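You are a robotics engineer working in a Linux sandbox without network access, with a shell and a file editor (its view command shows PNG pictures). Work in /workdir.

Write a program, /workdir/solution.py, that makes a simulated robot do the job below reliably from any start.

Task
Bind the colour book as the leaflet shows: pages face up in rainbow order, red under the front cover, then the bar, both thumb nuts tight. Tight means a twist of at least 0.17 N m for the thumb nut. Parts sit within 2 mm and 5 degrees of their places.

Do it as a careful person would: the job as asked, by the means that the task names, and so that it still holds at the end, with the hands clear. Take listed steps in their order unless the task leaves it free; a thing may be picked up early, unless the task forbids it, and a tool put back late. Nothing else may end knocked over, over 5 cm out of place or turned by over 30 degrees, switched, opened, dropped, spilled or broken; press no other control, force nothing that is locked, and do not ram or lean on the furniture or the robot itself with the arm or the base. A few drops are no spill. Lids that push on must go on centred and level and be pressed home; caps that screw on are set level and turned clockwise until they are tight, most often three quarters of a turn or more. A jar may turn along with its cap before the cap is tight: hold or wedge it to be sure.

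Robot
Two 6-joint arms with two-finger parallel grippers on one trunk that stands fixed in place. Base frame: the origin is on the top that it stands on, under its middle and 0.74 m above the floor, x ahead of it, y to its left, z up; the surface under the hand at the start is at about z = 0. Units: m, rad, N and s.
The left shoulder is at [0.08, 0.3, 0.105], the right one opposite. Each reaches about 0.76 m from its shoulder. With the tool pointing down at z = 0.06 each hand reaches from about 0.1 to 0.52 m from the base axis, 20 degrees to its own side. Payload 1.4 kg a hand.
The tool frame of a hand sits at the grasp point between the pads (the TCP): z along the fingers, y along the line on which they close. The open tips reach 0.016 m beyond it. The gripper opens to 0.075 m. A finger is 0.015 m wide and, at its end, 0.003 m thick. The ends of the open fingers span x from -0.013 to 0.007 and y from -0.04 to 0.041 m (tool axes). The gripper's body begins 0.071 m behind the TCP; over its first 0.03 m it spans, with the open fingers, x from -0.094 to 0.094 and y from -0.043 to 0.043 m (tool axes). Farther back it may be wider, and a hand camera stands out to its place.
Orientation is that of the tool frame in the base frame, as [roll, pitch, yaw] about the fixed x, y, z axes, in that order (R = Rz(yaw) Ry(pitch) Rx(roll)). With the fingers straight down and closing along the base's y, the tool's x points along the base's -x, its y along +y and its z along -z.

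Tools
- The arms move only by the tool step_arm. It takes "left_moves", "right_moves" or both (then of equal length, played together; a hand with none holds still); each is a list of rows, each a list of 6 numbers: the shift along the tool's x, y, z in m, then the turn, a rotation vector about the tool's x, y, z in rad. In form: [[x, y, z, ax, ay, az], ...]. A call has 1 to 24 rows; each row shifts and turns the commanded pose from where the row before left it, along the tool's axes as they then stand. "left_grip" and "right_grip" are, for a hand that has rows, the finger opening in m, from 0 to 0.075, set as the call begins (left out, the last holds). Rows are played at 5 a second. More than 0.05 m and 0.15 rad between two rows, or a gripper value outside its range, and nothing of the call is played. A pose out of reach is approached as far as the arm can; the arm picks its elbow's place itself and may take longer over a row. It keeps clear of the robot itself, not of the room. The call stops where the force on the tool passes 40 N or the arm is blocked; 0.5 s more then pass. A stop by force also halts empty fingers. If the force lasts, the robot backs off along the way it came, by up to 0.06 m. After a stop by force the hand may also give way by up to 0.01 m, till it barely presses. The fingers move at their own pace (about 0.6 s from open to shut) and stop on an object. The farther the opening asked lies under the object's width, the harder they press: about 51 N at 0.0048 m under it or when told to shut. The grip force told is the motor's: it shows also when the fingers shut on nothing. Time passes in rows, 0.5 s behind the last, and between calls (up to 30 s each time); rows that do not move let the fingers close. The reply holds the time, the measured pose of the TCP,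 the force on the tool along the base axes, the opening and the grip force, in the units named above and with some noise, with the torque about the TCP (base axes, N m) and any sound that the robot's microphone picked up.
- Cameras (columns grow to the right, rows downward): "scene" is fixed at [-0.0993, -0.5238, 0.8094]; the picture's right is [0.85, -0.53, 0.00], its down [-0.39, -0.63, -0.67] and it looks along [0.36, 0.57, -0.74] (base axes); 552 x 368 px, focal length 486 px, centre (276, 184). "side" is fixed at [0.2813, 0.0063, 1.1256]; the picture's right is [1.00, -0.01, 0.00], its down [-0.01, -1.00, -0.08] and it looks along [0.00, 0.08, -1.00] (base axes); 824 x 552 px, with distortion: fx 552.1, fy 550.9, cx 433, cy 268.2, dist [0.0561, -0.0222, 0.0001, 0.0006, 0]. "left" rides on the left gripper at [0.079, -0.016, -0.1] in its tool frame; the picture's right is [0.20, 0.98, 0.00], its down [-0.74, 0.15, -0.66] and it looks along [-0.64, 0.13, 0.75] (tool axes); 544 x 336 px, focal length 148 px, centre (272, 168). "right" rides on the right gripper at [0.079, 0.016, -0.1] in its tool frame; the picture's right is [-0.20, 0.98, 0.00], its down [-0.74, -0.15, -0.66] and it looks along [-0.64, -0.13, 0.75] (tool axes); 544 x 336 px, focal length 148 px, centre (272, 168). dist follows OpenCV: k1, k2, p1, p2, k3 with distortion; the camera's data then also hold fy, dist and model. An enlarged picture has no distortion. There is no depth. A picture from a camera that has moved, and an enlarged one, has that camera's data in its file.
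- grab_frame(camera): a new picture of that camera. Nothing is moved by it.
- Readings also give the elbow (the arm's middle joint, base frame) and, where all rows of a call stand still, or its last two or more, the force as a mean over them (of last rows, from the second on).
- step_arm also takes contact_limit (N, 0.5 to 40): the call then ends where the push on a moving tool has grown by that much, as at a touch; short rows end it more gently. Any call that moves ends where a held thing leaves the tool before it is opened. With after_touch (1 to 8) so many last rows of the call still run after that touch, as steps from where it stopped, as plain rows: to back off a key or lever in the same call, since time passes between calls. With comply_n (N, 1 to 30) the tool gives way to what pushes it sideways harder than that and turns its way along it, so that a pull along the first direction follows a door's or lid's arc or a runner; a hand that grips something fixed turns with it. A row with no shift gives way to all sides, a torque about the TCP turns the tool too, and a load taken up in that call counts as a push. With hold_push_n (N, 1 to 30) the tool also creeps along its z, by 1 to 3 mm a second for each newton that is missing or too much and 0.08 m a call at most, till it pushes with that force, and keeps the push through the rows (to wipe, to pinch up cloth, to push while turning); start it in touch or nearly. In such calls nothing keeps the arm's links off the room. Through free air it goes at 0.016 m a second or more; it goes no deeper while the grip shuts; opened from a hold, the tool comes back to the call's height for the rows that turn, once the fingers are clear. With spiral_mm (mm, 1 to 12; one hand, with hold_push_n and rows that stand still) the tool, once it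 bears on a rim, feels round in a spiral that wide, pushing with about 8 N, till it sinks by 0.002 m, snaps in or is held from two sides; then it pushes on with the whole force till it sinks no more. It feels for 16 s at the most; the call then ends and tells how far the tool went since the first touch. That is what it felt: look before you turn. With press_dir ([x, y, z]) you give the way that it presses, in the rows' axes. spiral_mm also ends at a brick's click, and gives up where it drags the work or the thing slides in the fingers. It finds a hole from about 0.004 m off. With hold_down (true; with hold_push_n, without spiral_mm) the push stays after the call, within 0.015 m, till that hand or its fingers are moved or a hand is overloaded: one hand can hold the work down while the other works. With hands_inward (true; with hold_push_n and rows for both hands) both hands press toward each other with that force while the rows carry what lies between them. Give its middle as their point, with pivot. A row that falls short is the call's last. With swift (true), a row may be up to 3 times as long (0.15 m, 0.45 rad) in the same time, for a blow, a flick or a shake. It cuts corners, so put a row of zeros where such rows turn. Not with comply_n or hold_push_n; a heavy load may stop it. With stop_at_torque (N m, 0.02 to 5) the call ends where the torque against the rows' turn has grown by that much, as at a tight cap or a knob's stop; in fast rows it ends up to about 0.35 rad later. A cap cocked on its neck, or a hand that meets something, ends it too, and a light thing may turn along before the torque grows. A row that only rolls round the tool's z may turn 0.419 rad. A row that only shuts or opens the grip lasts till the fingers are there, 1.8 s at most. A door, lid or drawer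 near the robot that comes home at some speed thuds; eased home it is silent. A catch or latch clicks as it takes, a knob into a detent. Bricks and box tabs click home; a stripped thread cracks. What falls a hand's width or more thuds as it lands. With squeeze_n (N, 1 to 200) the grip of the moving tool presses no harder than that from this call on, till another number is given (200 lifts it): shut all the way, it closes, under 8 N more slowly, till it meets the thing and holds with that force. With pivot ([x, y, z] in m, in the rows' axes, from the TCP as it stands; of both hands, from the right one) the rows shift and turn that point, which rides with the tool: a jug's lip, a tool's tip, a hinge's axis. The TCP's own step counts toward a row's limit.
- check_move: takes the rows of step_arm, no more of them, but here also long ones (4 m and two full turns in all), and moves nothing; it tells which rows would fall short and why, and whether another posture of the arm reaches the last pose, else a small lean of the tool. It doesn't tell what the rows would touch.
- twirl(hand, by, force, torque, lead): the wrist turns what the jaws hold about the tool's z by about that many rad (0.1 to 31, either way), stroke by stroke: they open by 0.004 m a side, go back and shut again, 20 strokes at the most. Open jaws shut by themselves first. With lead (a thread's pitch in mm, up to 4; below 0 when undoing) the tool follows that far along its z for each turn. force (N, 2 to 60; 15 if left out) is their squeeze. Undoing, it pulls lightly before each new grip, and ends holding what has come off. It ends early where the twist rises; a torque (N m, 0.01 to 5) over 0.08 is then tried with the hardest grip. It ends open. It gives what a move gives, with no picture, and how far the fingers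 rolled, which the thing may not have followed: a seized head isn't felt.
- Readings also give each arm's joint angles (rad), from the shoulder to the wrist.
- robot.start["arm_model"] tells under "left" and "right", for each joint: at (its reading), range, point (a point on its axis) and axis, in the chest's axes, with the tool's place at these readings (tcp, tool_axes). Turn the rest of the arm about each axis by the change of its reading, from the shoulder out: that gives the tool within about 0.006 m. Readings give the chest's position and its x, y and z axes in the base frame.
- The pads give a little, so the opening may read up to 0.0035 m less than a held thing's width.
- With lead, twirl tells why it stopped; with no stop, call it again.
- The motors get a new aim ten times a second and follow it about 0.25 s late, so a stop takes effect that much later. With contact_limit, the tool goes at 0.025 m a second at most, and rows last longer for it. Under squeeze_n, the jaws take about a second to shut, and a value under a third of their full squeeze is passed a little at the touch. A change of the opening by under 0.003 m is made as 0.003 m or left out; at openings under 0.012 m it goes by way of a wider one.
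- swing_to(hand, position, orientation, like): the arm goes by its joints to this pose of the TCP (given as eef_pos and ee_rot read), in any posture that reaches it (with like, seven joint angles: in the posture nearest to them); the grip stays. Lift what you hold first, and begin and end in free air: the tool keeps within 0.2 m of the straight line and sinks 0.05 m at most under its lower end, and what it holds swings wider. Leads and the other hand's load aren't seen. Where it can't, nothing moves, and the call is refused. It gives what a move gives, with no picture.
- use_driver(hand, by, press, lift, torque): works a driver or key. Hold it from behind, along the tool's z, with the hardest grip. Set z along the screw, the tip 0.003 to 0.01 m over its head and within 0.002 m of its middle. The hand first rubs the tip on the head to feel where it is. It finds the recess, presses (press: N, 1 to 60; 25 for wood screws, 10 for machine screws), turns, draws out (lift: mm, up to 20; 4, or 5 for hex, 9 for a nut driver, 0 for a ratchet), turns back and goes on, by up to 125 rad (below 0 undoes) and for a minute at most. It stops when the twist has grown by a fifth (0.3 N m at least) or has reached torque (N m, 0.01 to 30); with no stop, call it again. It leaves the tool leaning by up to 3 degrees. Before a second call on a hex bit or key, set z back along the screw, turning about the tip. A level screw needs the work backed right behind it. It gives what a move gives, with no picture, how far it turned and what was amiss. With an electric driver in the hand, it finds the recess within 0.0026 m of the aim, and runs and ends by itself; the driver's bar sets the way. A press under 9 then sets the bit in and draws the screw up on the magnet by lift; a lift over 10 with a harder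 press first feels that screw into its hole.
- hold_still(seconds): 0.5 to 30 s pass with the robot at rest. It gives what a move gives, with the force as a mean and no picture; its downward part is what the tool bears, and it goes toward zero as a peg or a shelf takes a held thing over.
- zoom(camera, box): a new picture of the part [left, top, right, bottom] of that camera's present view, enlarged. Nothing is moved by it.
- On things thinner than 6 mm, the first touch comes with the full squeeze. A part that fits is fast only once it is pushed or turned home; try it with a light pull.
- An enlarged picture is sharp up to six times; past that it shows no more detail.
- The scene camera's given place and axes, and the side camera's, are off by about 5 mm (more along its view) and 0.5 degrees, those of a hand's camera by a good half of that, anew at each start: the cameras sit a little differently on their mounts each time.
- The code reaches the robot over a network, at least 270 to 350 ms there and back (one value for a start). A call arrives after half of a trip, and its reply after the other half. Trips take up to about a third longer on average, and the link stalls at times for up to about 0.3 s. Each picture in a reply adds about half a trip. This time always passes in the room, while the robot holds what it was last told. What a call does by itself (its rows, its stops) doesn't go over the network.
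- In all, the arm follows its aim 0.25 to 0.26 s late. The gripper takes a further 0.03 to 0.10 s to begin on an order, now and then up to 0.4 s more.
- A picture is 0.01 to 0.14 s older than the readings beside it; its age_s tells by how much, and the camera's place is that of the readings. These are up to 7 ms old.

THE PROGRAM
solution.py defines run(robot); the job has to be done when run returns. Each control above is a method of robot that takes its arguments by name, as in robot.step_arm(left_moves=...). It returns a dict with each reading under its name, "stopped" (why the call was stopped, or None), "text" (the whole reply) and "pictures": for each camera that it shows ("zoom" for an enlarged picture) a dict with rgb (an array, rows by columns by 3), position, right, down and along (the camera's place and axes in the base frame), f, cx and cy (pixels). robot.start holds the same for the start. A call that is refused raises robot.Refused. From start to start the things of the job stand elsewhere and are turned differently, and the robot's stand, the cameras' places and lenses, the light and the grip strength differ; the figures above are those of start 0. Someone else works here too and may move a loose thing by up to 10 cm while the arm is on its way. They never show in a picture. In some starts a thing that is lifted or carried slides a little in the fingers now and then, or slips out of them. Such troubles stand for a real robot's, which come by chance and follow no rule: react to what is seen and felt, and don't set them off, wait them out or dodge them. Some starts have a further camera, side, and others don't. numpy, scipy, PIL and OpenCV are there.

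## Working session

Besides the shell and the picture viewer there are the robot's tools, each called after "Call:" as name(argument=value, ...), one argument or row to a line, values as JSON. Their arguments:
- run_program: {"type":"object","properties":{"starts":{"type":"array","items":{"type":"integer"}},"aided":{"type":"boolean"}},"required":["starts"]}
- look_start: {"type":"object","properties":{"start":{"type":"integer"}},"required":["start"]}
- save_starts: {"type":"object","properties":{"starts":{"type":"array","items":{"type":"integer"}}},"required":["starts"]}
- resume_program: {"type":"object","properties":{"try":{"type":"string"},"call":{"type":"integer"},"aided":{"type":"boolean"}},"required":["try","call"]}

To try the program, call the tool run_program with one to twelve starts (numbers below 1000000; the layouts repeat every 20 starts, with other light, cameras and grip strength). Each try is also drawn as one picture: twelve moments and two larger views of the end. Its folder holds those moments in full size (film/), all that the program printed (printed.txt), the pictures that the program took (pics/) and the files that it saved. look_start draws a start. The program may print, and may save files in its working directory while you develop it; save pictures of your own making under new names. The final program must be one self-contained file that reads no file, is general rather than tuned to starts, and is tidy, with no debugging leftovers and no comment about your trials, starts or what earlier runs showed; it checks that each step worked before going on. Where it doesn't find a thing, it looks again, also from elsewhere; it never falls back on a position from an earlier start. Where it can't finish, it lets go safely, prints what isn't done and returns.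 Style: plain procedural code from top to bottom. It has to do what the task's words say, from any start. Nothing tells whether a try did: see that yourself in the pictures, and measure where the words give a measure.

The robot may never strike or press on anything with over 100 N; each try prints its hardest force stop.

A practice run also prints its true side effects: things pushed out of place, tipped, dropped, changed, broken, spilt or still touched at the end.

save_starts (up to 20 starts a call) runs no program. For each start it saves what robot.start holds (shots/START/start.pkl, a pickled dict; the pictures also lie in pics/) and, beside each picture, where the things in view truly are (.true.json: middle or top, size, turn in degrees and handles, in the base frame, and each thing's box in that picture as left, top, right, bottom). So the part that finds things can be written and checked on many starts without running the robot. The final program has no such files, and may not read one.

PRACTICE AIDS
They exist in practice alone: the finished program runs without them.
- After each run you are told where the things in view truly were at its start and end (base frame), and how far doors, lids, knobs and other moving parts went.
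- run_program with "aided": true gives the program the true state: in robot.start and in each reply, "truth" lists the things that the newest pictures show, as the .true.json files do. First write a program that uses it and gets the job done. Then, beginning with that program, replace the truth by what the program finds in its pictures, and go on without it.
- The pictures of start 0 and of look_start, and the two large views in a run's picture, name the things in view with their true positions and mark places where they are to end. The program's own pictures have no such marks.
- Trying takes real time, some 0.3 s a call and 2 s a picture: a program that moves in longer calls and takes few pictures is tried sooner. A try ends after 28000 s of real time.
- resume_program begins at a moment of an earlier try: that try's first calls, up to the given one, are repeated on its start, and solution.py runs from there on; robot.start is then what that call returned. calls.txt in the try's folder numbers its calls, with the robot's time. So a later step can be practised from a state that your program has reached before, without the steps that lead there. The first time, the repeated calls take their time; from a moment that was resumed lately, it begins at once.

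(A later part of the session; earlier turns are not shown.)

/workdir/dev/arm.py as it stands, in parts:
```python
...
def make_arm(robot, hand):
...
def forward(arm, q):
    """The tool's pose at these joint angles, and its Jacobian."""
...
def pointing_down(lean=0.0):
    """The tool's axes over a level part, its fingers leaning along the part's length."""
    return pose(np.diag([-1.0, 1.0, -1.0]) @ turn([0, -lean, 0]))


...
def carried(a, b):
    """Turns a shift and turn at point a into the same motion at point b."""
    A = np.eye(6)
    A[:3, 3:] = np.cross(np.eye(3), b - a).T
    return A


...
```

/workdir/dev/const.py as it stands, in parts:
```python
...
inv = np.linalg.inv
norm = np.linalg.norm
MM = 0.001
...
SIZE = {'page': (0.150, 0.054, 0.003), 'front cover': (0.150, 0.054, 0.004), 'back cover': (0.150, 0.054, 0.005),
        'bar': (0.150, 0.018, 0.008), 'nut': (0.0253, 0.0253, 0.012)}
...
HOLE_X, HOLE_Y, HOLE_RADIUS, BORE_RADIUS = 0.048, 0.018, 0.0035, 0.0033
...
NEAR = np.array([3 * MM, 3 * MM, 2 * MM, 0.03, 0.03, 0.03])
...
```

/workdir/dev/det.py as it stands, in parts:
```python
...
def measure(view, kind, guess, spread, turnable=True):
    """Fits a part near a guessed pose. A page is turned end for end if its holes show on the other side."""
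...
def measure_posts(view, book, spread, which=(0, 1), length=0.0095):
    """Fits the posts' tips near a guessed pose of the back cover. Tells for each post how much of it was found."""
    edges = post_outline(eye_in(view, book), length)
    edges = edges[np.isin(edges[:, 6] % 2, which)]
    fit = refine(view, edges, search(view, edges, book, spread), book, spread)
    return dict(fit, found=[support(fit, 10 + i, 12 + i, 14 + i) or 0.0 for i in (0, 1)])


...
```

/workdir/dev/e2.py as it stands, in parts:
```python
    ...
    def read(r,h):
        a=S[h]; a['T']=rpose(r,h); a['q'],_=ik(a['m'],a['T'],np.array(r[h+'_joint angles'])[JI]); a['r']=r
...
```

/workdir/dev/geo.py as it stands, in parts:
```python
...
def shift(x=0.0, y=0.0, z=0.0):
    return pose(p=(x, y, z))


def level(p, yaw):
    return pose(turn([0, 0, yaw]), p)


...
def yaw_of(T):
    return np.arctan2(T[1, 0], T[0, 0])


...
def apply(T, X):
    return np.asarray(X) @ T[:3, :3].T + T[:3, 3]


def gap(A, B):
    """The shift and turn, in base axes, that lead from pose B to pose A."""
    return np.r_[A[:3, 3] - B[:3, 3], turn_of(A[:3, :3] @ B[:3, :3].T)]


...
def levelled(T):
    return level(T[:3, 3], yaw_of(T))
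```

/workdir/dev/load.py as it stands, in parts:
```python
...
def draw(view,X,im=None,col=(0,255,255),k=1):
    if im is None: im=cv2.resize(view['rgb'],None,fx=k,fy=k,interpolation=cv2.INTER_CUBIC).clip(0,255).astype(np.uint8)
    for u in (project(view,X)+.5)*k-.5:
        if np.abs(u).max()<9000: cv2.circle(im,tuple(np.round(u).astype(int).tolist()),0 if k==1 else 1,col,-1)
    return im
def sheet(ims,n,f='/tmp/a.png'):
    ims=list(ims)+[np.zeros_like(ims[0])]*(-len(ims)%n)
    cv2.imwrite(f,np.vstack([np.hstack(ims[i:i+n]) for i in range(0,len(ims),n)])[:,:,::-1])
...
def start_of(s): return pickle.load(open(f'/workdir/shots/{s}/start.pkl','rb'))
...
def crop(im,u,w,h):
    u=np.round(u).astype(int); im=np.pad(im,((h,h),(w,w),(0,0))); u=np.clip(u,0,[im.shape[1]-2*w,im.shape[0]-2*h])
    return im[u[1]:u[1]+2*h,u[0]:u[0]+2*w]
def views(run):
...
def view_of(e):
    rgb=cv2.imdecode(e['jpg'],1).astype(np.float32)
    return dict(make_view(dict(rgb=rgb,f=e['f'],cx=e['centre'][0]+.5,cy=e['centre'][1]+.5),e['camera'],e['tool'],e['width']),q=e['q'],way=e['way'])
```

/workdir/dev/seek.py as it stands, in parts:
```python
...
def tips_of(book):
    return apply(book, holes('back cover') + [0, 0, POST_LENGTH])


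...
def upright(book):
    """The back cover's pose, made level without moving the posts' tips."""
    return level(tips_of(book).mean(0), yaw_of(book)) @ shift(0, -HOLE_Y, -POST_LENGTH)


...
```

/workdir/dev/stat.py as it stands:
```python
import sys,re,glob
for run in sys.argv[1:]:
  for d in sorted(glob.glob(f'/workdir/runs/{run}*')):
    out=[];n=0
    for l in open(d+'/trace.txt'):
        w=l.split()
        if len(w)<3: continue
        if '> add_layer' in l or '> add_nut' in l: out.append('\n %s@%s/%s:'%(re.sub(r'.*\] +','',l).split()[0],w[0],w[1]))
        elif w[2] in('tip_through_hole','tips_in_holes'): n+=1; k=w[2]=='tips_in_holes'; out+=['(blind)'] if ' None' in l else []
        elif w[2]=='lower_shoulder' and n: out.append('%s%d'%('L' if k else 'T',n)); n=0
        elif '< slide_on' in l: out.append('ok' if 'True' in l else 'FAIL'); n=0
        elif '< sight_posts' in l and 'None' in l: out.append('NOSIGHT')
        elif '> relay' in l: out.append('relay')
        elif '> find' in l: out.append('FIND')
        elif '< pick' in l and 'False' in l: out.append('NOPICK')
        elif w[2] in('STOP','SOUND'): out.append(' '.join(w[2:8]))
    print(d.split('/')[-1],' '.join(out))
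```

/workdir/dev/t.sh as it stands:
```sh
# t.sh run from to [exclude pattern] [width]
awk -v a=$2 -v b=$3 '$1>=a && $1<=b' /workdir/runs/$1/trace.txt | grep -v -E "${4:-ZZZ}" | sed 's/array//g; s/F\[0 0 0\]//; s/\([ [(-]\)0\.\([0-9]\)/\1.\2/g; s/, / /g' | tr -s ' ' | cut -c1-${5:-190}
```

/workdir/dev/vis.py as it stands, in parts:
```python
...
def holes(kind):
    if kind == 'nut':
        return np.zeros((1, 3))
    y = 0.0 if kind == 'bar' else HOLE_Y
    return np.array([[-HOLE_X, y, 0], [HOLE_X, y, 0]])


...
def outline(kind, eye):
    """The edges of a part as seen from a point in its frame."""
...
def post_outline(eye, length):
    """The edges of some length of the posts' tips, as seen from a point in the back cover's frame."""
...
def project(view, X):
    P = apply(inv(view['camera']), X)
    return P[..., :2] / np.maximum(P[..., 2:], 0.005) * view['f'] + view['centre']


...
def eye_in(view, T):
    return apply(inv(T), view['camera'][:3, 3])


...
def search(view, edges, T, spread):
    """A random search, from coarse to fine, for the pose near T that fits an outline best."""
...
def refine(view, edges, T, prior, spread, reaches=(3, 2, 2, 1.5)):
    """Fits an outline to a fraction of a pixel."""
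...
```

```bash
cd /workdir && mkdir -p dev/old029 && cp dev/{const,geo,vis,det,arm,seek,hand,nut,trace}.py dev/old029/ && cat dev/embed.py && sh dev/t.sh 029_start35 0 9999 'ZZZ' 200 | grep -n -E "check_load|measure v.* page" | tail -42 | head -14
```

```text
import sys,pickle,zlib,base64
out=[]
for a in sys.argv[1:]:
    run,call=a.split(':'); S=[]
    with open(f'/workdir/runs/{run}/states.pkl','rb') as f:
        while True:
            try: S.append(pickle.load(f))
            except EOFError: break
    s=min(S,key=lambda s:abs(s['call']-int(call))); print(run,s['call'],s['clock'],s['at']); out.append(s)
open('/workdir/solution.py','a').write('_STATES = %r\n'%base64.b64encode(zlib.compress(pickle.dumps(out))))
1260: 656 874 check_load L = v656 (-1.1 -1.0 -11.6 y-.3 t5.5) w53.1 z [38.5 46.7] 
1263: 658 877 measure v658 page (328.6 104.5 44.7 y-93.8 t7.3) [ 3. 3. 2. 30. 30. 30.] = fit[page (328.7 103.4 44.4 y-93.7 t7.2) s[.49 .68 .99 .99] h0.30 hs0.63 c(8 .86 .60)] 
1264: 658 877 measure v658 page (328.6 104.5 44.7 y-93.8 t7.3) [ 12. 3. 4. 60. 180. 60.] = fit[page (328.7 103.4 44.4 y-93.7 t7.4) s[.49 .68 .99 .99] h0.30 hs0.63 c(8 .86 .60)] 
1265: 658 877 check_load L = None (-1.1 -1.0 -11.6 y-.3 t5.5) w53.1 z [39.1 47.6] 
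1275: 662 883 measure v662 page (311.5 110.2 57.3 y-92.7 t0.5) [ 3. 3. 2. 30. 30. 30.] = fit[page (311.7 108.9 57.1 y-92.6 t0.6) s[.46 .93 .99 .99] h0.31 hs0.80 c(9 .93 .55)] 
1276: 662 883 measure v662 page (311.5 110.2 57.3 y-92.7 t0.5) [ 12. 3. 4. 60. 180. 60.] = fit[page (311.8 108.9 57.1 y-92.6 t0.8) s[.44 .93 .99 .99] h0.31 hs0.77 c(9 .93 .55)] 
1277: 662 883 check_load L = None (-1.1 -1.0 -11.6 y-.3 t5.5) w53.1 z [54.3 54.6] 
1283: 664 886 measure v664 page (311.5 110.0 56.7 y-92.5 t0.3) [ 3. 3. 2. 30. 30. 30.] = fit[page (311.7 108.6 56.5 y-92.5 t0.8) s[.44 .96 .99 .99] h0.33 hs0.77 c(10 .93 .55)] 
1284: 664 886 measure v664 page (311.5 110.0 56.7 y-92.5 t0.3) [ 12. 3. 4. 60. 180. 60.] = fit[page (311.8 108.6 56.5 y-92.5 t1.0) s[.42 .96 .99 .99] h0.32 hs0.77 c(10 .93 .56)] 
1285: 664 886 check_load L = None (-1.1 -1.0 -11.6 y-.3 t5.5) w53.1 z [53.7 53.9] 
1291: 666 889 measure v666 page (310.0 110.4 55.8 y-92.6 t0.2) [ 3. 3. 2. 30. 30. 30.] = fit[page (310.2 109.1 55.5 y-92.5 t0.9) s[.48 .93 .99 .99] h0.32 hs0.77 c(9 .93 .54)] 
1292: 666 889 measure v666 page (310.0 110.4 55.8 y-92.6 t0.2) [ 12. 3. 4. 60. 180. 60.] = fit[page (310.2 109.1 55.5 y-92.5 t0.9) s[.46 .93 .99 .99] h0.32 hs0.77 c(9 .93 .54)] 
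1293: 666 889 check_load L = None (-1.1 -1.0 -11.6 y-.3 t5.5) w53.1 z [52.9 52.6] 
1301: 670 895 measure v670 page (311.8 110.0 56.9 y-92.6 t0.2) [ 3. 3. 2. 30. 30. 30.] = fit[page (312.0 108.7 56.6 y-92.5 t0.9) s[.44 .93 .99 .99] h0.32 hs0.77 c(9 .93 .59)] 
```

```bash
cd /workdir && python3 dev/stat.py 029 | tr -d '\n' | sed 's/029_/\n/g; s/@[0-9]*\/[0-9]*//g' | tr -s ' ' | cut -c1-520; cat > /tmp/m.py <<'E'
exec(open('/workdir/dev/load.py').read())
V=views('029_start35'); ims=[]
PALM = np.array([[x, y, z] for x, z in ((-0.08, -0.068), (0.02, -0.064), (0.02, -0.12), (-0.08, -0.12)) for y in (-0.06, 0.06)])
FINGER = np.vstack([FINGER, MM*np.array([(-60.6,2.4,-66),(-60,25,-66),(6,25,-66)])])
for i in (658,664):
    e=V[i]; v=view_of(e)
    f=measure(v,'page',v['tool']@e['load']['pose'],NEAR,False); print(np.round(f['sides'],2), (inv(pointing_down())@inv(v['tool'])@f['pose'])[:3,3]*1e3)
    v2=dict(v,rgb=v['rgb']*(0.6+0.4*v['clear'][...,None])+np.array([0,0,60])*(1-v['clear'][...,None]))
    ims.append(draw(v2,apply(f['pose'],outline('page',eye_in(v,f['pose']))[:,:3])))
sheet(ims,2)
E
python3 /tmp/m.py
```

```text
start34 pink: FIND T7 L5 L6 ok purple: relay T7 L7 ok blue: relay T6 L4 L6 ok green: T5 L10 ok yellow: T4 L8 L9 ok orange: relay T4 L4 L8 ok red: relay NOPICK FIND T8 L11 ok front: relay T7 L5 ok bar: T5 L11 ok 0: relay 1:
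start35 pink: T11 T4 L3 L3 ok purple: relay T14 L4 L2 L5 ok blue: relay T12 L6 ok green: T12 L7 ok yellow: T8 L6 ok orange: relay T11 L10 ok red: T3 L14 L14 L14 L14 (blind) FAIL
start36 pink: T12 L3 L7 ok purple: relay NOPICK FIND T4 L6 ok blue: relay T3 L3 ok green: T5 L5 ok yellow: T10 L5 ok orange: relay T4 L6 ok red: T8 L14 ok front: relay T7 L4 L5 L4 ok bar: T12 L6 ok 0: relay 1:
start37 pink: T4 L2 L8 ok purple: relay T1 L6 ok blue: relay T10 L5 L4 ok green: T4 L6 ok yellow: T12 L7 ok orange: relay T7 L7 L8 ok red: T3 L6 L3 ok front: relay T5 L5 ok bar: T6 L6 ok 0: 1: FIND FIND FIND
start38 pink: T5 L5 L6 ok purple: relay T5 L4 ok blue: relay T14 L7 ok green: T11 L7 ok yellow: T5 L7 ok orange: relay T4 L4 ok red: T11 L10 ok front: relay NOPICK FIND T14 L5 L4 ok bar: T6 L3 ok 0: relay 1:
start39 pink: T4 L3 L5 L5 L12 L8 ok purple: relay T6 L6 ok blue: relay T6 L6 ok green: T11 L7 ok yellow: T5 L5 ok orange: relay T3 L14 ok red: relay NOPICK FIND T8 L10 ok front: relay T10 L4 ok bar: T10 L7 ok 0: relay 1:
start42 pink: FIND T8 L1 L7 ok purple: relay T5 L6 ok blue: relay T10 L5 ok green: T4 L9 ok yellow: T3 L9 L8 L11 L10 ok orange: relay T6 L7 ok red: T7 L7 L7 L3 ok front: relay T6 L5 ok bar: T4 L5 ok 0: relay NOPICK FIND relay 1: NOPICK FIND
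start44 pink: T5 L7 L7 ok purple: relay T8 L5 ok blue: relay T5 L6 ok green: T8 L8 ok yellow: T6 L13 ok orange: relay T1 L8 L11 ok red: T8 T8 FAIL T14 T12 L7 ok front: relay T8 L5 L3 ok bar: T5 L6 ok 0: relay 1:
start45 pink: T5 L5 L7 ok purple: relay T5 L6 ok blue: relay NOPICK FIND T6 L8 L7 ok green: T7 L5 ok yellow: T14 L5 ok orange: relay T10 L6 ok red: T6 L11 ok front: relay T8 L3 ok bar: T7 T7 L7 ok 0: relay 1: relay
start47 pink: T4 L11 L6 L2 L8 L6 L14 ok purple: relay T13 L4 ok blue: relay T4 L7 ok green: T4 L9 ok yellow: T4 L3 ok orange: relay T5 L3 ok red: T6 L8 ok front: relay T1 L6 ok bar: T14 L5 ok 0: relay 1:
start50 pink: T4 L5 L4 ok purple: relay T3 L3 L7 L2 L7 L8 ok blue: relay T11 L1 L4 L3 L6 L8 L6 ok green: T5 L5 ok yellow: T3 L5 ok orange: relay T4 L4 L4 L14 L6 L8 L6 ok red: T2 L9 ok front: relay T11 L3 L7 ok bar: T2 L4 ok 0: 1: relay
start51 pink: T4 L2 ok purple: relay T3 L4 ok blue: STOP step_arm stopped in row 3 NOPICK T7 L5 ok green: FIND T3 L5 ok yellow: T4 L9 ok orange: relay STOP step_arm stopped in row 3 NOPICK relay T3 L7 ok red: T4 L3 ok front: NOPICK NOPICK NOPICK T11 L12 ok bar: FIND T2 L8 ok 0: 1:
[0.49 0.68 0.99 0.99] [  0.094  -0.891 -11.864]
[0.44 0.93 0.99 0.99] [  0.241  -0.713 -11.852]
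```

View /tmp/a.png

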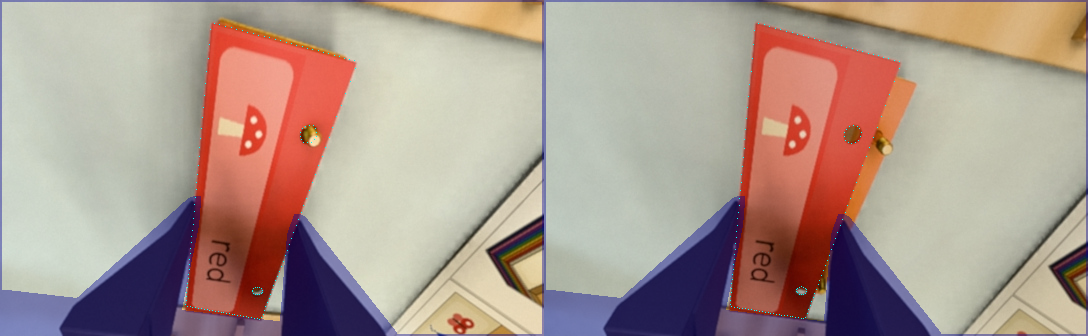

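```bash
cd /workdir && cat > /tmp/m.py <<'E'
exec(open('/workdir/dev/load.py').read())
V=views('029_start35'); ims=[]
PALM = np.array([[x, y, z] for x, z in ((-0.08, -0.068), (0.02, -0.064), (0.02, -0.12), (-0.08, -0.12)) for y in (-0.06, 0.06)])
FINGER = np.vstack([FINGER, MM*np.array([(-60.6,2.4,-66),(-60,25,-66),(6,25,-66)])])
whole=[i for i in V if V[i]['f']<200 and V[i]['hand']=='left']
for i in (664,whole[1]):
    e=V[i]; v=view_of(e)
    v2=dict(v,rgb=v['rgb']*1.5+np.array([0,0,50])*(1-v['clear'][...,None]))
    X=np.zeros((1,3))
    if e['load']:
        f=measure(v,'page',v['tool']@e['load']['pose'],NEAR,False); X=apply(f['pose'],outline('page',eye_in(v,f['pose']))[:,:3])
    ims.append(draw(v2,X,k=2)[400:])
sheet(ims,1)
E
python3 /tmp/m.py; sh dev/t.sh 029_start35 505 660 'measure|set_aim' 150 | awk 'NR<45 || NR%4==0'
```

```text
 505 696 < inspect_book = [fit[page (326.7 109.9 23.9 y-92.8 t0.1) s[.99 .99 .99 .99] h0.17 hs0.74 c(28 .86 .82)] posts[(326.3 109.4 6.2 y-92.6 t0.1) 
 505 696 < lies_on_stack = True 
 505 696 < add_layer = True 
 505 696 STATE ('add_layer' 'red page')
 505 696 > add_layer [L R] red page
 505 696 > fetch [L R] red page L (326.3 109.4 27.2 y-92.6 t0.0)
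 505 696 > pick L red page (.0 .0 10.2 y180.0 t180.0)
 507 703 travel L (389.3 403.0 62.2 y179.7 t180.0) = True [ 1.1 .6 .8 .8 -.1 7.4]
 509 705 move L (387.8 402.0 28.2 y179.6 t180.0) = True (([-1.4 .9 -.1 2.7 3.4 .8]) ([-1.9 1.4 2.1]))
 511 710 move L (386.6 402.7 80.0 y179.6 t179.8) = True (([ .8 .7 -.7 1.1 .2 4. ]) ([ .8 .7 -4.1]))
 513 711 check_load L = v513 (.2 -.6 -10.2 y-.1 t0.2) w53.1 z [65.3 65.5] 
 513 711 < pick = True 
 513 711 < fetch = True 
 513 711 > sight_posts L 
 515 718 travel L (296.5 110.9 74.4 y87.5 t179.8) (311.4 110.2 66.4 y87.5 t179.8) = True [ .1 -1.2 .4 -5. 1.2 -2.3]
 516 718 check_load L = v516 (.2 -.6 -10.3 y-.1 t0.2) w53.1 z [53.1 53.6] 
 516 718 < sight_posts = True 
 516 718 > slide_on L 
 517 721 move L (326.6 110.1 65.1 y87.5 t179.8) = True (([-.9 -.4 .3 .7 1.7 -.5]) ([-7.3 5.2 -2.6]))
 517 721 > pass_rim L (326.0 110.0 6.2 y-92.7 t0.0) 0 2
 518 721 tip_through_hole = (325.3 110.0 6.2 y-92.7 t0.0) M [ .2 -.6 3.2 .2 -.6 3. ]
 520 723 tip_through_hole = (326.0 109.0 6.2 y-92.7 t0.0) M [ .1 -.5 3.5 .1 -.5 3.6]
 522 725 tip_through_hole = (325.8 109.2 6.2 y-92.7 t0.0) M [-0. -.4 1.6 .1 -.4 1.3]
 523 728 lower_shoulder L .0061 = True z [43.4 41.8] F[-4.3 4.9 -.5]
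 524 728 check_load L = v524 (.2 -.7 -10.3 y-.2 t0.3) w53.1 z [43.4 41.7] 
 524 728 < pass_rim = (325.8 109.2 6.2 y-92.7 t0.0) 
 525 730 move L (324.5 109.6 53.7 y87.4 t179.7) = True (([-.5 .3 -2.9 2.3 6.5 -.7]) ([ 6.5 -6.2 .6]))
 525 730 > pass_rim L (323.8 109.5 6.2 y-92.8 t0.0) .0110 6
 526 730 check_load L = v526 (.2 -.7 -10.4 y-.2 t0.5) w53.1 z [37.3 37.4] 
 526 730 tips_in_holes = (324.4 108.7 6.2 y-92.6 t0.0) M [ -.3 .7 -11.9 -.6 .7 -11.8]
 528 732 check_load L = v528 (.2 -.7 -10.3 y-.2 t0.5) w53.1 z [37.4 37.5] 
 528 732 tips_in_holes = (324.4 109.0 6.2 y-92.8 t0.0) M [ -.3 .7 -11.8 -.3 .7 -11.7]
 530 735 check_load L = v530 (-.0 -.8 -10.3 y-.3 t0.6) w53.1 z [40.7 41.6] 
 530 735 tips_in_holes = (324.3 108.7 6.2 y-92.7 t0.0) M [ .2 .5 -8.5 -.1 .5 -7.5]
 532 737 check_load L = v532 (-.0 -.8 -10.3 y-.3 t0.6) w53.1 z [40.5 41.2] 
 532 737 tips_in_holes = (324.5 108.3 6.2 y-92.8 t0.0) M [ .1 .4 -8.7 -.3 .5 -8. ]
 534 739 check_load L = v534 (-.5 -.8 -10.1 y-.4 t0.9) w53.1 z [40.2 41.5] 
 534 739 tips_in_holes = (325.2 109.2 6.2 y-92.9 t0.0) M [ 0. .3 -8.9 .3 .3 -7.7]
 536 741 check_load L = v536 (-.6 -.8 -10.2 y-.4 t0.9) w53.1 z [40. 41.3] 
 536 741 tips_in_holes = (325.0 109.3 6.2 y-93.0 t0.0) M [ .2 .4 -9.2 .6 .3 -7.8]
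 538 743 check_load L = v538 (-.6 -.8 -10.2 y-.4 t0.9) w53.1 z [40.1 41.5] 
 538 743 tips_in_holes = (324.4 109.4 6.2 y-92.9 t0.0) M [ .1 .3 -9.1 .6 .3 -7.7]
 540 745 check_load L = v540 (-.6 -.8 -10.2 y-.4 t0.9) w53.1 z [40. 41.5] 
 540 745 tips_in_holes = (324.2 109.1 6.2 y-92.8 t0.0) M [ .2 .4 -9.1 .6 .4 -7.7]
 544 750 tips_in_holes = (324.7 109.0 6.2 y-92.8 t0.0) M [ .2 .3 -9.1 .5 .3 -7.6]
 548 754 tips_in_holes = (325.0 109.0 6.2 y-92.8 t0.0) M [-.2 .3 -9.2 -.2 .3 -7.6]
 552 758 tips_in_holes = (325.2 109.1 6.2 y-92.8 t0.0) M [-.4 .4 -9.2 -0. .4 -7.5]
 557 764 tips_in_holes = (324.7 109.9 5.9 y-92.8 t0.0) M [ -.6 .4 -11.2 .1 .5 -15.5]
 561 769 tips_in_holes = (325.8 108.9 5.9 y-92.9 t0.0) M [-.1 .8 -4.7 .7 .8 -8. ]
 565 773 tips_in_holes = (325.4 108.1 5.9 y-92.2 t0.0) M [ .3 .4 -5.8 -0. .5 -8.8]
 569 778 tips_in_holes = (325.5 107.8 5.9 y-92.3 t0.0) M [ .3 .5 -5.8 0. .6 -8.7]
 573 782 tips_in_holes = (325.5 108.4 5.9 y-92.3 t0.0) M [ .3 .3 -6.2 .1 .4 -9. ]
 577 786 tips_in_holes = (325.2 107.7 5.9 y-92.3 t0.0) M [ .2 .4 -6.2 -0. .4 -8.9]
 581 791 tips_in_holes = (325.6 107.9 5.9 y-92.4 t0.0) M [ .2 .4 -6.2 .2 .4 -8.7]
 587 799 check_load L = v587 (-.2 -.7 -9.8 y-.3 t3.2) w53.1 z [37.8 32.3] 
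 590 801 tips_in_holes = (325.8 107.5 5.9 y-92.3 t0.0) M [ -.5 .6 -7. -.9 .8 -11.8]
 594 806 tips_in_holes = (325.1 106.7 5.9 y-92.7 t0.0) M [ .3 .6 -5. .2 .6 -9. ]
 598 810 tips_in_holes = (324.9 106.7 5.9 y-92.6 t0.0) M [ .5 .2 -5.9 .1 .3 -9.8]
 602 814 tips_in_holes = (325.2 106.3 5.9 y-92.5 t0.0) M [ .4 -.6 -5.8 .2 -.5 -10.1]
 606 819 tips_in_holes = (325.1 106.3 5.9 y-92.5 t0.0) M [ .6 .6 -5.5 .1 .7 -9.3]
 610 823 tips_in_holes = (325.2 105.9 5.9 y-92.4 t0.0) M [ .6 -.3 -5.8 .3 -.2 -10. ]
 614 827 tips_in_holes = (324.7 105.6 5.9 y-92.6 t0.0) M [ .5 -.4 -6. .3 -.3 -10.1]
 619 833 tips_in_holes = (324.6 106.7 5.8 y-92.9 t0.0) M [ -.6 .5 -11. -.7 .8 -19.1]
 623 838 tips_in_holes = (326.1 105.2 5.8 y-92.4 t0.0) M [ .5 -.3 -.3 0. -.1 -6.6]
 627 842 tips_in_holes = (325.5 105.9 5.8 y-92.5 t0.0) M [ .7 .6 -1.7 .1 .8 -7.8]
 631 846 tips_in_holes = (325.9 106.0 5.8 y-93.0 t0.0) M [ .6 .7 -1.4 .8 .8 -7.5]
 635 851 tips_in_holes = (326.8 105.5 5.8 y-93.0 t0.0) M [ .8 -.6 -2.4 .1 -.3 -8.7]
 639 855 tips_in_holes = (326.2 104.9 5.8 y-93.9 t0.0) M [ .7 -.4 -1.7 .4 -.1 -8.1]
 643 859 tips_in_holes = (327.4 105.3 5.8 y-94.4 t0.0) M [ .5 -.4 -1.6 .1 -.2 -8. ]
 649 867 check_load L = v649 (-.2 -1.0 -11.7 y-.3 t6.1) w53.1 z [30.9 37. ] 
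 652 870 tips_in_holes = (328.0 104.7 5.4 y-95.0 t0.0) M [ 0. .8 -12.6 .6 1. -5.3]
 656 874 tips_in_holes = (329.5 104.0 5.4 y-94.3 t0.0) M [ 0. .9 -9.9 -.4 1.3 -1.7]
 658 877 < slide_on = False 
 660 880 > sight_posts L 
```

View /tmp/a.png

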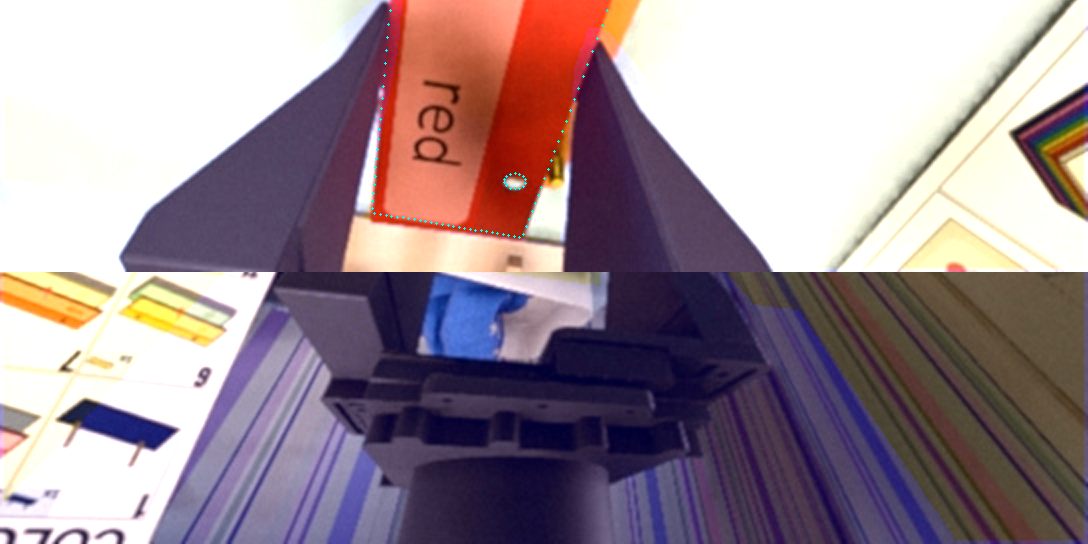

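```bash
cd /workdir && cat > /tmp/m.py <<'E'
exec(open('/workdir/dev/load.py').read())
exec(open('/workdir/dev/seek.py').read())
V=views('029_start35'); ims=[]
import re
tr=open('/workdir/runs/029_start35/trace.txt').read()
for new in (0,1):
  if new:
    PALM = np.array([[x, y, z] for x, z in ((-0.08, -0.075), (0.02, -0.064), (0.02, -0.12), (-0.08, -0.12)) for y in (-0.06, 0.06)])
    FINGER = np.vstack([FINGER, MM*np.array([(-60.6,2.4,-66),(-60,25,-66),(6,25,-66)])])
  for i in (516,540,552,575):
    e=V[i]; v=view_of(e)
    f=measure(v,'page',v['tool']@e['load']['pose'],NEAR,False); T=f['pose']
    mouths=apply(T,holes('page')-[0,0,.003])
    book=level([*mouths.mean(0)[:2],.0059],yaw_of(T))@shift(y=-HOLE_Y)
    p=measure_posts(v,book,np.array([0.8 * MM, 0.8 * MM, 0.2 * MM, 0.002, 0.002, 0.01]),length=(tips_of(book)-mouths)[:,2].min()-.003)
    print(i,np.round(f['sides'],2),mouths[:,2]*1e3,(mouths-tips_of(p['pose'])).ravel()*1e3,np.round(p['found'],2))
    if new and i>520:
      X=np.vstack([apply(T,outline('page',eye_in(v,T))[:,:3])]); im=draw(v,X,k=6)
      im=draw(v,apply(p['pose'],post_outline(eye_in(v,p['pose']),.005)[:,:3]),im,(0,0,255),6)
      for m in mouths: ims.append(crop(im,(project(v,m+[0,0,.005])+.5)*6,110,110))
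sheet(ims[0::2]+ims[1::2],3)
E
python3 /tmp/m.py
```

```text
516 [0.9  0.96 0.99 0.99] [53.053 53.629] [-2.664  1.907  4.045 -1.355  1.838  4.654] [0.51 0.29]
540 [0.77 0.8  0.99 0.99] [40.005 41.44 ] [ 0.166  0.552 -8.986  0.634  0.54  -7.606] [0.71 0.75]
552 [0.74 0.84 0.99 0.99] [39.951 41.644] [-0.474  0.471 -9.058 -0.058  0.466 -7.422] [0.84 0.67]
575 [0.78 0.79 0.99 0.99] [42.658 39.902] [ 0.264  0.354 -6.304  0.03   0.403 -9.089] [0.79 0.77]
516 [0.9  0.96 0.99 0.99] [53.053 53.629] [-2.664  1.907  4.045 -1.355  1.838  4.654] [0.51 0.29]
540 [0.77 0.8  0.99 0.99] [40.005 41.44 ] [ 0.166  0.552 -8.986  0.634  0.54  -7.606] [0.71 0.75]
552 [0.74 0.84 0.99 0.99] [39.951 41.644] [-0.474  0.471 -9.058 -0.058  0.466 -7.422] [0.84 0.67]
575 [0.78 0.79 0.99 0.99] [42.658 39.902] [ 0.264  0.354 -6.304  0.03   0.403 -9.089] [0.79 0.77]
```

View /tmp/a.png

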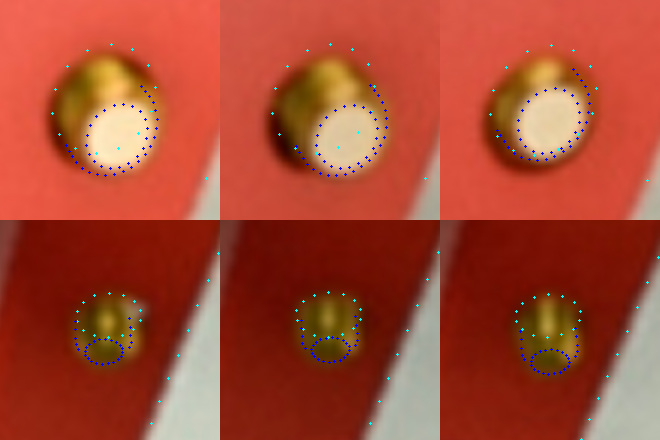

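```bash
cd /workdir && cat > dev/l1.py <<'E'
exec(open('/workdir/dev/load.py').read())
exec(open('/workdir/dev/seek.py').read())
import re
# collect threading episodes
E=[]
for d in sorted(glob.glob('/workdir/runs/029*')):
    run=d.split('/')[-1]; V=views(run); ep=None; last=None; stage=None
    for l in open(d+'/trace.txt'):
        w=l.split()
        if len(w)<3: continue
        if '> add_nut' in l: break
        m=re.search(r'check_load L.*= v(\d+)',l)
        if m: last=int(m[1])
        if '< pick = True' in l and last: pick=last
        if '> slide_on' in l: ep=dict(run=run,pick=V[pick],sight=V[last],tries=[],seq=[]); E.append(ep)
        if w[2]=='tips_in_holes' and 'None' not in l:
            ep['seq'].append(dict(V[last],h=float(w[6])/1e3)); stage='L'
        elif w[2]=='lower_shoulder' and stage=='L': ep['tries'].append([len(ep['seq'])-1,False]); stage='after'
        elif '< pass_rim' in l and stage=='after': ep['tries'][-1][1]='None' not in l; stage=None
pickle.dump(E,open('/tmp/ep.pkl','wb'))
print(len(E),sum(len(e['tries']) for e in E),sum(len(e['seq']) for e in E))
X=lambda e:(inv(pointing_down())@e['load']['pose'])
for kind in ('page','front cover','bar'):
    A=np.array([gap(X(e['sight']),X(e['pick']))*1e3 for e in E if e['pick']['load']['kind']==kind])
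    B=np.array([gap(X(e['seq'][0]),X(e['sight']))*1e3 for e in E if e['pick']['load']['kind']==kind and e['seq']])
    C=np.array([gap(X(e['seq'][e['tries'][0][0]]),X(e['sight']))*1e3 for e in E if e['pick']['load']['kind']==kind and e['tries']])
    print(kind)
    for n,M in (('sight-pick',B),('ledge-pick',C)): print(n,np.percentile(M,[0,5,50,95,100],axis=0).T[[0,1,2,4]].round(1).tolist())
E
python3 dev/l1.py
```

```text
Traceback (most recent call last):
  File "/workdir/dev/l1.py", line 15, in <module>
    if '> slide_on' in l: ep=dict(run=run,pick=V[pick],sight=V[last],tries=[],seq=[]); E.append(ep)
                                                 ^^^^
NameError: name 'pick' is not defined. Did you mean: 'pickle'?
```

```bash
cd /workdir && sed -i "s/'< pick = True' in l and last/'< pick' in l and 'True' in l and last/" dev/l1.py && python3 dev/l1.py
```

```text
107 161 1037
page
sight-pick [[-0.7, -0.3, -0.0, 0.0, 0.2], [-0.5, -0.2, -0.1, 0.0, 0.1], [-2.1, -0.2, 0.1, 0.3, 0.7], [-27.4, -11.4, -1.1, 2.3, 5.0]]
ledge-pick [[-1.2, -0.9, -0.1, 0.1, 0.2], [-0.4, -0.2, -0.1, 0.0, 0.1], [-2.1, -0.2, 0.1, 0.4, 0.5], [-37.3, -21.0, -7.0, 1.2, 5.6]]
front cover
sight-pick [[-0.8, -0.7, -0.0, -0.0, 0.0], [-0.2, -0.2, -0.1, -0.0, -0.0], [-0.5, -0.4, 0.0, 0.3, 0.4], [-2.7, -2.5, 1.4, 8.2, 10.4]]
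ledge-pick [[-0.8, -0.7, -0.1, -0.0, -0.0], [-0.1, -0.1, -0.1, -0.0, 0.0], [-0.5, -0.5, 0.0, 0.3, 0.4], [-13.2, -8.8, 0.5, 4.1, 4.2]]
bar
sight-pick [[-0.6, -0.5, -0.1, 0.0, 0.0], [-0.4, -0.3, -0.1, 0.1, 0.1], [-0.3, -0.2, 0.1, 1.3, 1.7], [-3.9, -3.3, -0.4, 13.7, 19.5]]
ledge-pick [[-0.8, -0.4, -0.1, 0.0, 0.0], [-0.4, -0.4, -0.1, 0.0, 0.0], [-0.3, -0.3, 0.3, 1.3, 1.4], [-13.9, -13.2, -5.8, 7.0, 9.1]]
```

```bash
cd /workdir && cat > dev/l2.py <<'E'
exec(open('/workdir/dev/load.py').read())
exec(open('/workdir/dev/seek.py').read())
from multiprocessing import Pool
cv2.setNumThreads(1)
E=pickle.load(open('/tmp/ep.pkl','rb'))
def fitA(v,kind,T): return measure(v,kind,T,NEAR,False)['pose']
def no_edges(v,kind,T,which,reaches=(3,2,2,1.5)):
    T=fitA(v,kind,T); eye=eye_in(v,T); e=outline(kind,eye)
    near=1 if eye[0]>0 else 3
    drop={'near':[near],'both':[1,3]}[which]
    e=e[~np.isin(e[:,6],drop)]
    return refine(v,e,T,T,NEAR*[1,1,1,1,1,1],reaches)['pose']
def M_of(v,kind,T,h):
    mouths=apply(T,holes(kind)-[0,0,SIZE[kind][2]])
    book=level([*mouths.mean(0)[:2],h],yaw_of(T))@shift(y=-HOLE_Y)
    p=measure_posts(v,book,np.array([0.8*MM,0.8*MM,0.2*MM,0.002,0.002,0.01]),length=(tips_of(book)-mouths)[:,2].min()-SIZE[kind][2])
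    f=upright(p['pose']); f=level([*f[:2,3],h],yaw_of(f))
    return ((mouths-tips_of(f))@book[:3,:3])*1e3
def job(e):
    out=[]; kind=e['pick']['load']['kind']; ref=e['sight']['load']['pose']
    for n,(k,ok) in enumerate(e['tries']):
        s=e['seq'][k]; v=view_of(s); T0=v['tool']@s['load']['pose']; r={}
        for name,T in (('A',fitA(v,kind,T0)),('near',no_edges(v,kind,T0,'near')),('both',no_edges(v,kind,T0,'both'))):
            r[name]=((inv(ref)@inv(v['tool'])@T)[:3,3]*1e3,M_of(v,kind,T,s['h']))
        out.append(dict(run=e['run'],id=s['id'],kind=kind,n=n,ok=ok,**r))
    return out
with Pool(2) as P: R=sum(P.map(job,E),[])
pickle.dump(R,open('/tmp/l2.pkl','wb'))
for r in R:
    if not r['ok'] or abs(r['A'][0][0])>0.45:
        print(r['run'][9:],r['id'],r['kind'][0],r['n'],'ok' if r['ok'] else '--',*['%5.2f'%r[k][0][0] for k in('A','near','both')],'|',*[r[k][1][:,:2].ravel().round(1) for k in('A','both')],(r['A'][1][:,2]+11).round(1))
E
timeout 570 python3 dev/l2.py | sed 's/\([ [-]\)0\./\1./g' | tr -s ' '
```

```text
34 170 p 0 -- .00 -.10 -.09 | [.3 .2 .3 .2] [.2 .2 .2 .2] [1.6 1.3]
34 306 p 0 -- -.02 -.14 -.14 | [.4 .3 .4 .1] [.3 .3 .3 . ] [1.3 1.6]
34 416 p 0 -- -.14 -.27 -.28 | [ .5 -.1 .5 .1] [ .4 -.1 .3 .1] [.6 1.8]
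34 489 p 0 -- -.61 -.03 -.16 | [-.1 .4 -.1 .2] [.3 .4 .3 .4] [1. 1.1]
34 507 p 1 ok -.78 -.24 -.31 | [. .3 . .3] [.4 .3 .4 .5] [1.5 2.2]
35 145 p 0 -- -.07 .04 .05 | [.1 .2 .1 .2] [.2 .3 .2 .2] [1.1 2.4]
35 226 p 0 -- -.05 .47 .54 | [-.1 .1 -.1 .4] [.4 .1 .4 .4] [1.3 1.3]
35 232 p 1 -- -.05 .44 .45 | [-.2 .1 -.2 .2] [.3 .1 .3 .2] [1.5 .8]
35 496 p 0 ok -.90 -.19 -.21 | [-.1 .1 -.1 .2] [.4 .1 .4 .8] [2.1 3.3]
35 552 p 0 -- -1.22 .04 .08 | [-.4 -.4 -.4 .2] [ .8 -.4 .8 .3] [1.8 3.4]
35 583 p 1 -- -1.17 .16 .18 | [-.4 -.1 -.5 -.1] [ .6 -. .5 .4] [4.5 2.2]
35 614 p 2 -- -.06 .29 .28 | [.5 .4 .4 .3] [.7 .5 .7 .3] [5. .9]
35 645 p 3 -- .07 .17 .23 | [.4 .5 .2 .1] [.4 .6 .2 .3] [9.6 3.3]
36 132 p 0 -- .02 .08 .12 | [.3 .4 .3 .4] [.4 .4 .4 .4] [1.6 1.9]
36 537 f 0 -- -.05 -.11 -.14 | [ .2 .2 .2 -. ] [ .1 .1 .1 -. ] [1.4 1.4]
36 549 f 1 -- -.04 -.03 -.05 | [.2 .2 .2 .2] [.2 .2 .2 .2] [1.4 1.2]
37 117 p 0 -- -.04 -.18 -.12 | [ .3 .1 .3 -. ] [ .2 .1 .2 -. ] [.9 1.1]
37 257 p 0 -- -.29 .21 .22 | [.3 .4 .3 .2] [.8 .5 .8 .4] [1. 1.7]
37 434 p 0 -- .11 .24 .22 | [ .6 -.1 .6 .2] [ .7 -.1 .7 .3] [.8 1.4]
37 452 p 1 ok -.54 -.24 -.24 | [-.3 .2 -.3 .1] [. .1 . .1] [1.9 2.4]
37 491 p 0 -- -.77 .20 .20 | [-.1 .2 -.1 .1] [.8 .2 .8 .3] [.9 2. ]
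37 499 p 1 ok -.61 .08 .07 | [-.1 .1 -.1 . ] [.5 .1 .5 .2] [.7 1.3]
38 122 p 0 -- -.12 .05 .06 | [.2 . .2 .3] [.4 . .4 .2] [1.9 1.5]
38 562 f 0 -- -.14 -.07 -.07 | [ .1 -.1 .1 .1] [ .2 -.1 .2 .1] [1. 1.3]
39 121 p 0 -- -.08 .01 .01 | [.2 .2 .2 .3] [.3 .2 .3 .3] [.8 1.6]
39 133 p 1 -- -.06 .01 -.01 | [-.1 -. -.1 .1] [ . -. . .1] [1.2 1.3]
39 145 p 2 -- -.08 .06 .04 | [.2 .2 .2 .3] [.3 .3 .3 .3] [.7 1.5]
39 171 p 3 -- -.08 .04 .04 | [.2 .3 .2 .4] [.3 .3 .3 .4] [1. 1.6]
39 546 p 0 ok -1.15 .12 .14 | [-.4 . -.4 . ] [ .7 -.1 .7 .3] [3.1 3.9]
42 156 p 0 -- -.02 -.31 -.34 | [.4 . .4 .1] [.2 . .1 .1] [1.1 1.7]
42 394 p 0 -- -.04 -.27 -.26 | [.1 . .1 .5] [-.1 . -.1 .4] [1.4 2.1]
42 412 p 1 -- -.07 -.27 -.27 | [ . -. -. -.] [-.2 -. -.2 -. ] [1.5 4.3]
42 436 p 2 -- -.10 -.27 -.27 | [ .7 -.2 .6 .4] [ .5 -.2 .4 .3] [1.7 5.8]
42 571 p 0 -- -.01 .18 .16 | [.5 .4 .5 .5] [.7 .4 .7 .5] [2.7 3.2]
42 586 p 1 -- -.02 -.09 -.08 | [.3 .2 .3 .3] [.3 .3 .3 .3] [2.1 2.3]
42 653 f 0 ok -.54 -.75 -.74 | [.6 .2 .6 .2] [.4 .2 .4 .2] [1.4 1.8]
44 134 p 0 -- -.20 -.16 -.17 | [.1 .2 .1 .3] [.1 .2 .1 .3] [.6 2.7]
44 438 p 0 -- -.05 .25 .23 | [.4 .2 .4 .5] [.7 .2 .7 .5] [2.4 2.2]
44 655 f 0 -- -.14 -.15 -.11 | [.2 .2 .2 .1] [.2 .2 .2 . ] [1.4 1.4]
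45 120 p 0 -- -.09 .22 .21 | [.1 .4 .1 .4] [.4 .4 .4 .4] [.8 1.4]
45 265 p 0 -- -.03 .11 .12 | [.5 .3 .5 .2] [.6 .3 .6 .1] [1. 2.1]
45 507 p 0 ok -1.11 .29 .31 | [-.2 .3 -.2 .3] [1.1 .3 1.1 .5] [1.5 2.9]
47 125 p 0 -- -.19 .08 .51 | [. .1 . . ] [.6 .1 .6 .2] [.7 2.7]
47 139 p 1 -- -.22 .17 .18 | [.2 .1 .1 .3] [.6 .1 .5 .3] [1.3 5.6]
47 145 p 2 -- -.16 .09 .07 | [.4 .2 .4 .5] [.5 .2 .5 .7] [.9 1.2]
47 163 p 3 -- -.12 .06 -.01 | [-. .6 -. .8] [.1 .6 .1 .6] [2.4 3.2]
47 177 p 4 -- -.17 .16 .12 | [ .5 -.1 .5 -. ] [ .8 -.1 .8 . ] [2.5 4.1]
50 128 p 0 -- -.07 .27 .27 | [.1 . .1 .4] [ .4 -. .4 .5] [.8 2.6]
50 190 p 0 -- -.06 -.01 -.01 | [.3 .2 .3 .5] [.3 .2 .3 .5] [1.2 1.3]
50 206 p 1 -- -.08 .09 .05 | [.2 .1 .2 .1] [.3 .1 .3 .1] [1.1 1.2]
50 212 p 2 -- -.08 .00 .00 | [.4 .3 .4 .3] [.5 .3 .5 .3] [.6 .8]
50 228 p 3 -- -.09 -.04 -.00 | [. .2 . .3] [.1 .2 .1 .4] [1.3 1.2]
50 310 p 0 -- -.05 .31 .16 | [.2 .1 .2 .2] [.4 .1 .4 .3] [.9 1.2]
50 320 p 1 -- -.06 -.01 -.01 | [.1 .2 .1 .2] [.2 .2 .2 .2] [2. 1.8]
50 328 p 2 -- -.06 .14 .18 | [.2 .2 .2 .2] [.4 .2 .4 .3] [1. 1.]
50 342 p 3 -- -.07 .11 .09 | [.1 .4 .1 .4] [.2 .4 .2 .5] [.9 .8]
50 360 p 4 -- -.07 .08 .06 | [ .4 -.6 .4 -.4] [ .5 -.6 .5 -.3] [1.6 1.5]
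50 508 p 0 -- -.16 -.24 -.23 | [-.1 . -.1 .2] [-.2 -. -.2 .2] [.9 1.1]
50 518 p 1 -- -.21 -.00 -.02 | [-.1 . -.1 .3] [.1 . .1 .4] [1.3 2.4]
50 548 p 2 -- -.57 .19 .21 | [ .1 -. . .3] [ .8 -. .7 .5] [1. 4.3]
50 563 p 3 -- -.19 -.41 -.41 | [-.1 .1 -.1 .6] [-.3 .1 -.3 .6] [1.3 1.3]
50 581 p 4 -- -.21 .08 .02 | [ .2 -.3 .2 -.4] [ .4 -.3 .4 -.3] [1. 1.4]
50 640 p 0 ok -1.08 .12 .12 | [-.4 -. -.4 .3] [ .7 -.1 .7 .5] [1.5 2.4]
50 706 f 0 -- -.05 -.20 -.21 | [.2 .3 .2 .2] [.1 .3 .1 .2] [1.4 1.2]
51 507 f 0 ok -.87 -1.07 -1.06 | [.1 .5 .1 .5] [-. .5 -. .5] [3.2 3.7]
```

```bash
cd /workdir && cat > dev/l3.py <<'E'
exec(open('/workdir/dev/load.py').read())
E=pickle.load(open('/tmp/ep.pkl','rb')); R=pickle.load(open('/tmp/l2.pkl','rb'))
S={(e['run'],s['id']):s for e in E for s in e['seq']}
st=start_of(0)
class Rb: start=st
arm=make_arm(Rb,'left')
for key in ('A','near','both'):
    rows=[]
    for r in R:
        s=S[r['run'],r['id']]; T=s['tool']@s['load']['pose']; kind=r['kind']
        mouths=apply(T,holes(kind)-[0,0,SIZE[kind][2]]); J=forward(arm,s['q'])[1]
        rates=np.array([(carried(s['tool'][:3,3],m)@J)[:3] for m in mouths]); slant=rates[:,:2,1]/rates[:,2:,1]
        slant=slant@levelled(T)[:2,:2]
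        M=r[key][1]; miss=M[:,:2]-slant*(M[:,2:]+11)
        rows.append([r['ok'],r['n'],*miss.mean(0),(miss[1,1]-miss[0,1])/2,norm(miss,axis=1).max(),*slant.mean(0),kind=='bar'])
    A=np.array(rows,float)
    for ok in (1,0):
        B=A[(A[:,0]==ok)&(A[:,8]==0)]
        print(key,ok,len(B),'mean',B[:,2:8].mean(0).round(2),'sd',B[:,2:6].std(0).round(2))
    for lo,hi in ((0,.2),(.2,.3),(.3,.4),(.4,.55),(.55,.8),(.8,9)):
        B=A[(A[:,5]>=lo)&(A[:,5]<hi)]; print('   ',lo,hi,len(B),B[:,0].mean().round(2),end=';')
    print()
E
python3 dev/l3.py
```

```text
A 1 94 mean [-0.03 -0.1  -0.02  0.38  0.14  0.12] sd [0.26 0.19 0.11 0.17]
A 0 56 mean [-0.05 -0.02  0.04  0.37  0.14  0.12] sd [0.24 0.23 0.1  0.24]
    0 0.2 24 0.5;    0.2 0.3 32 0.59;    0.3 0.4 46 0.72;    0.4 0.55 41 0.76;    0.55 0.8 11 0.64;    0.8 9 7 0.43;
near 1 94 mean [ 0.13 -0.08  0.01  0.4   0.14  0.12] sd [0.27 0.19 0.12 0.16]
near 0 56 mean [ 0.13 -0.    0.06  0.4   0.14  0.12] sd [0.27 0.22 0.11 0.22]
    0 0.2 22 0.45;    0.2 0.3 24 0.62;    0.3 0.4 43 0.79;    0.4 0.55 40 0.72;    0.55 0.8 26 0.58;    0.8 9 6 0.33;
both 1 94 mean [ 0.13 -0.06  0.03  0.4   0.14  0.12] sd [0.27 0.19 0.12 0.16]
both 0 56 mean [0.12 0.01 0.07 0.4  0.14 0.12] sd [0.27 0.21 0.12 0.22]
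    0 0.2 23 0.48;    0.2 0.3 26 0.62;    0.3 0.4 44 0.8;    0.4 0.55 35 0.71;    0.55 0.8 27 0.59;    0.8 9 6 0.33;
```

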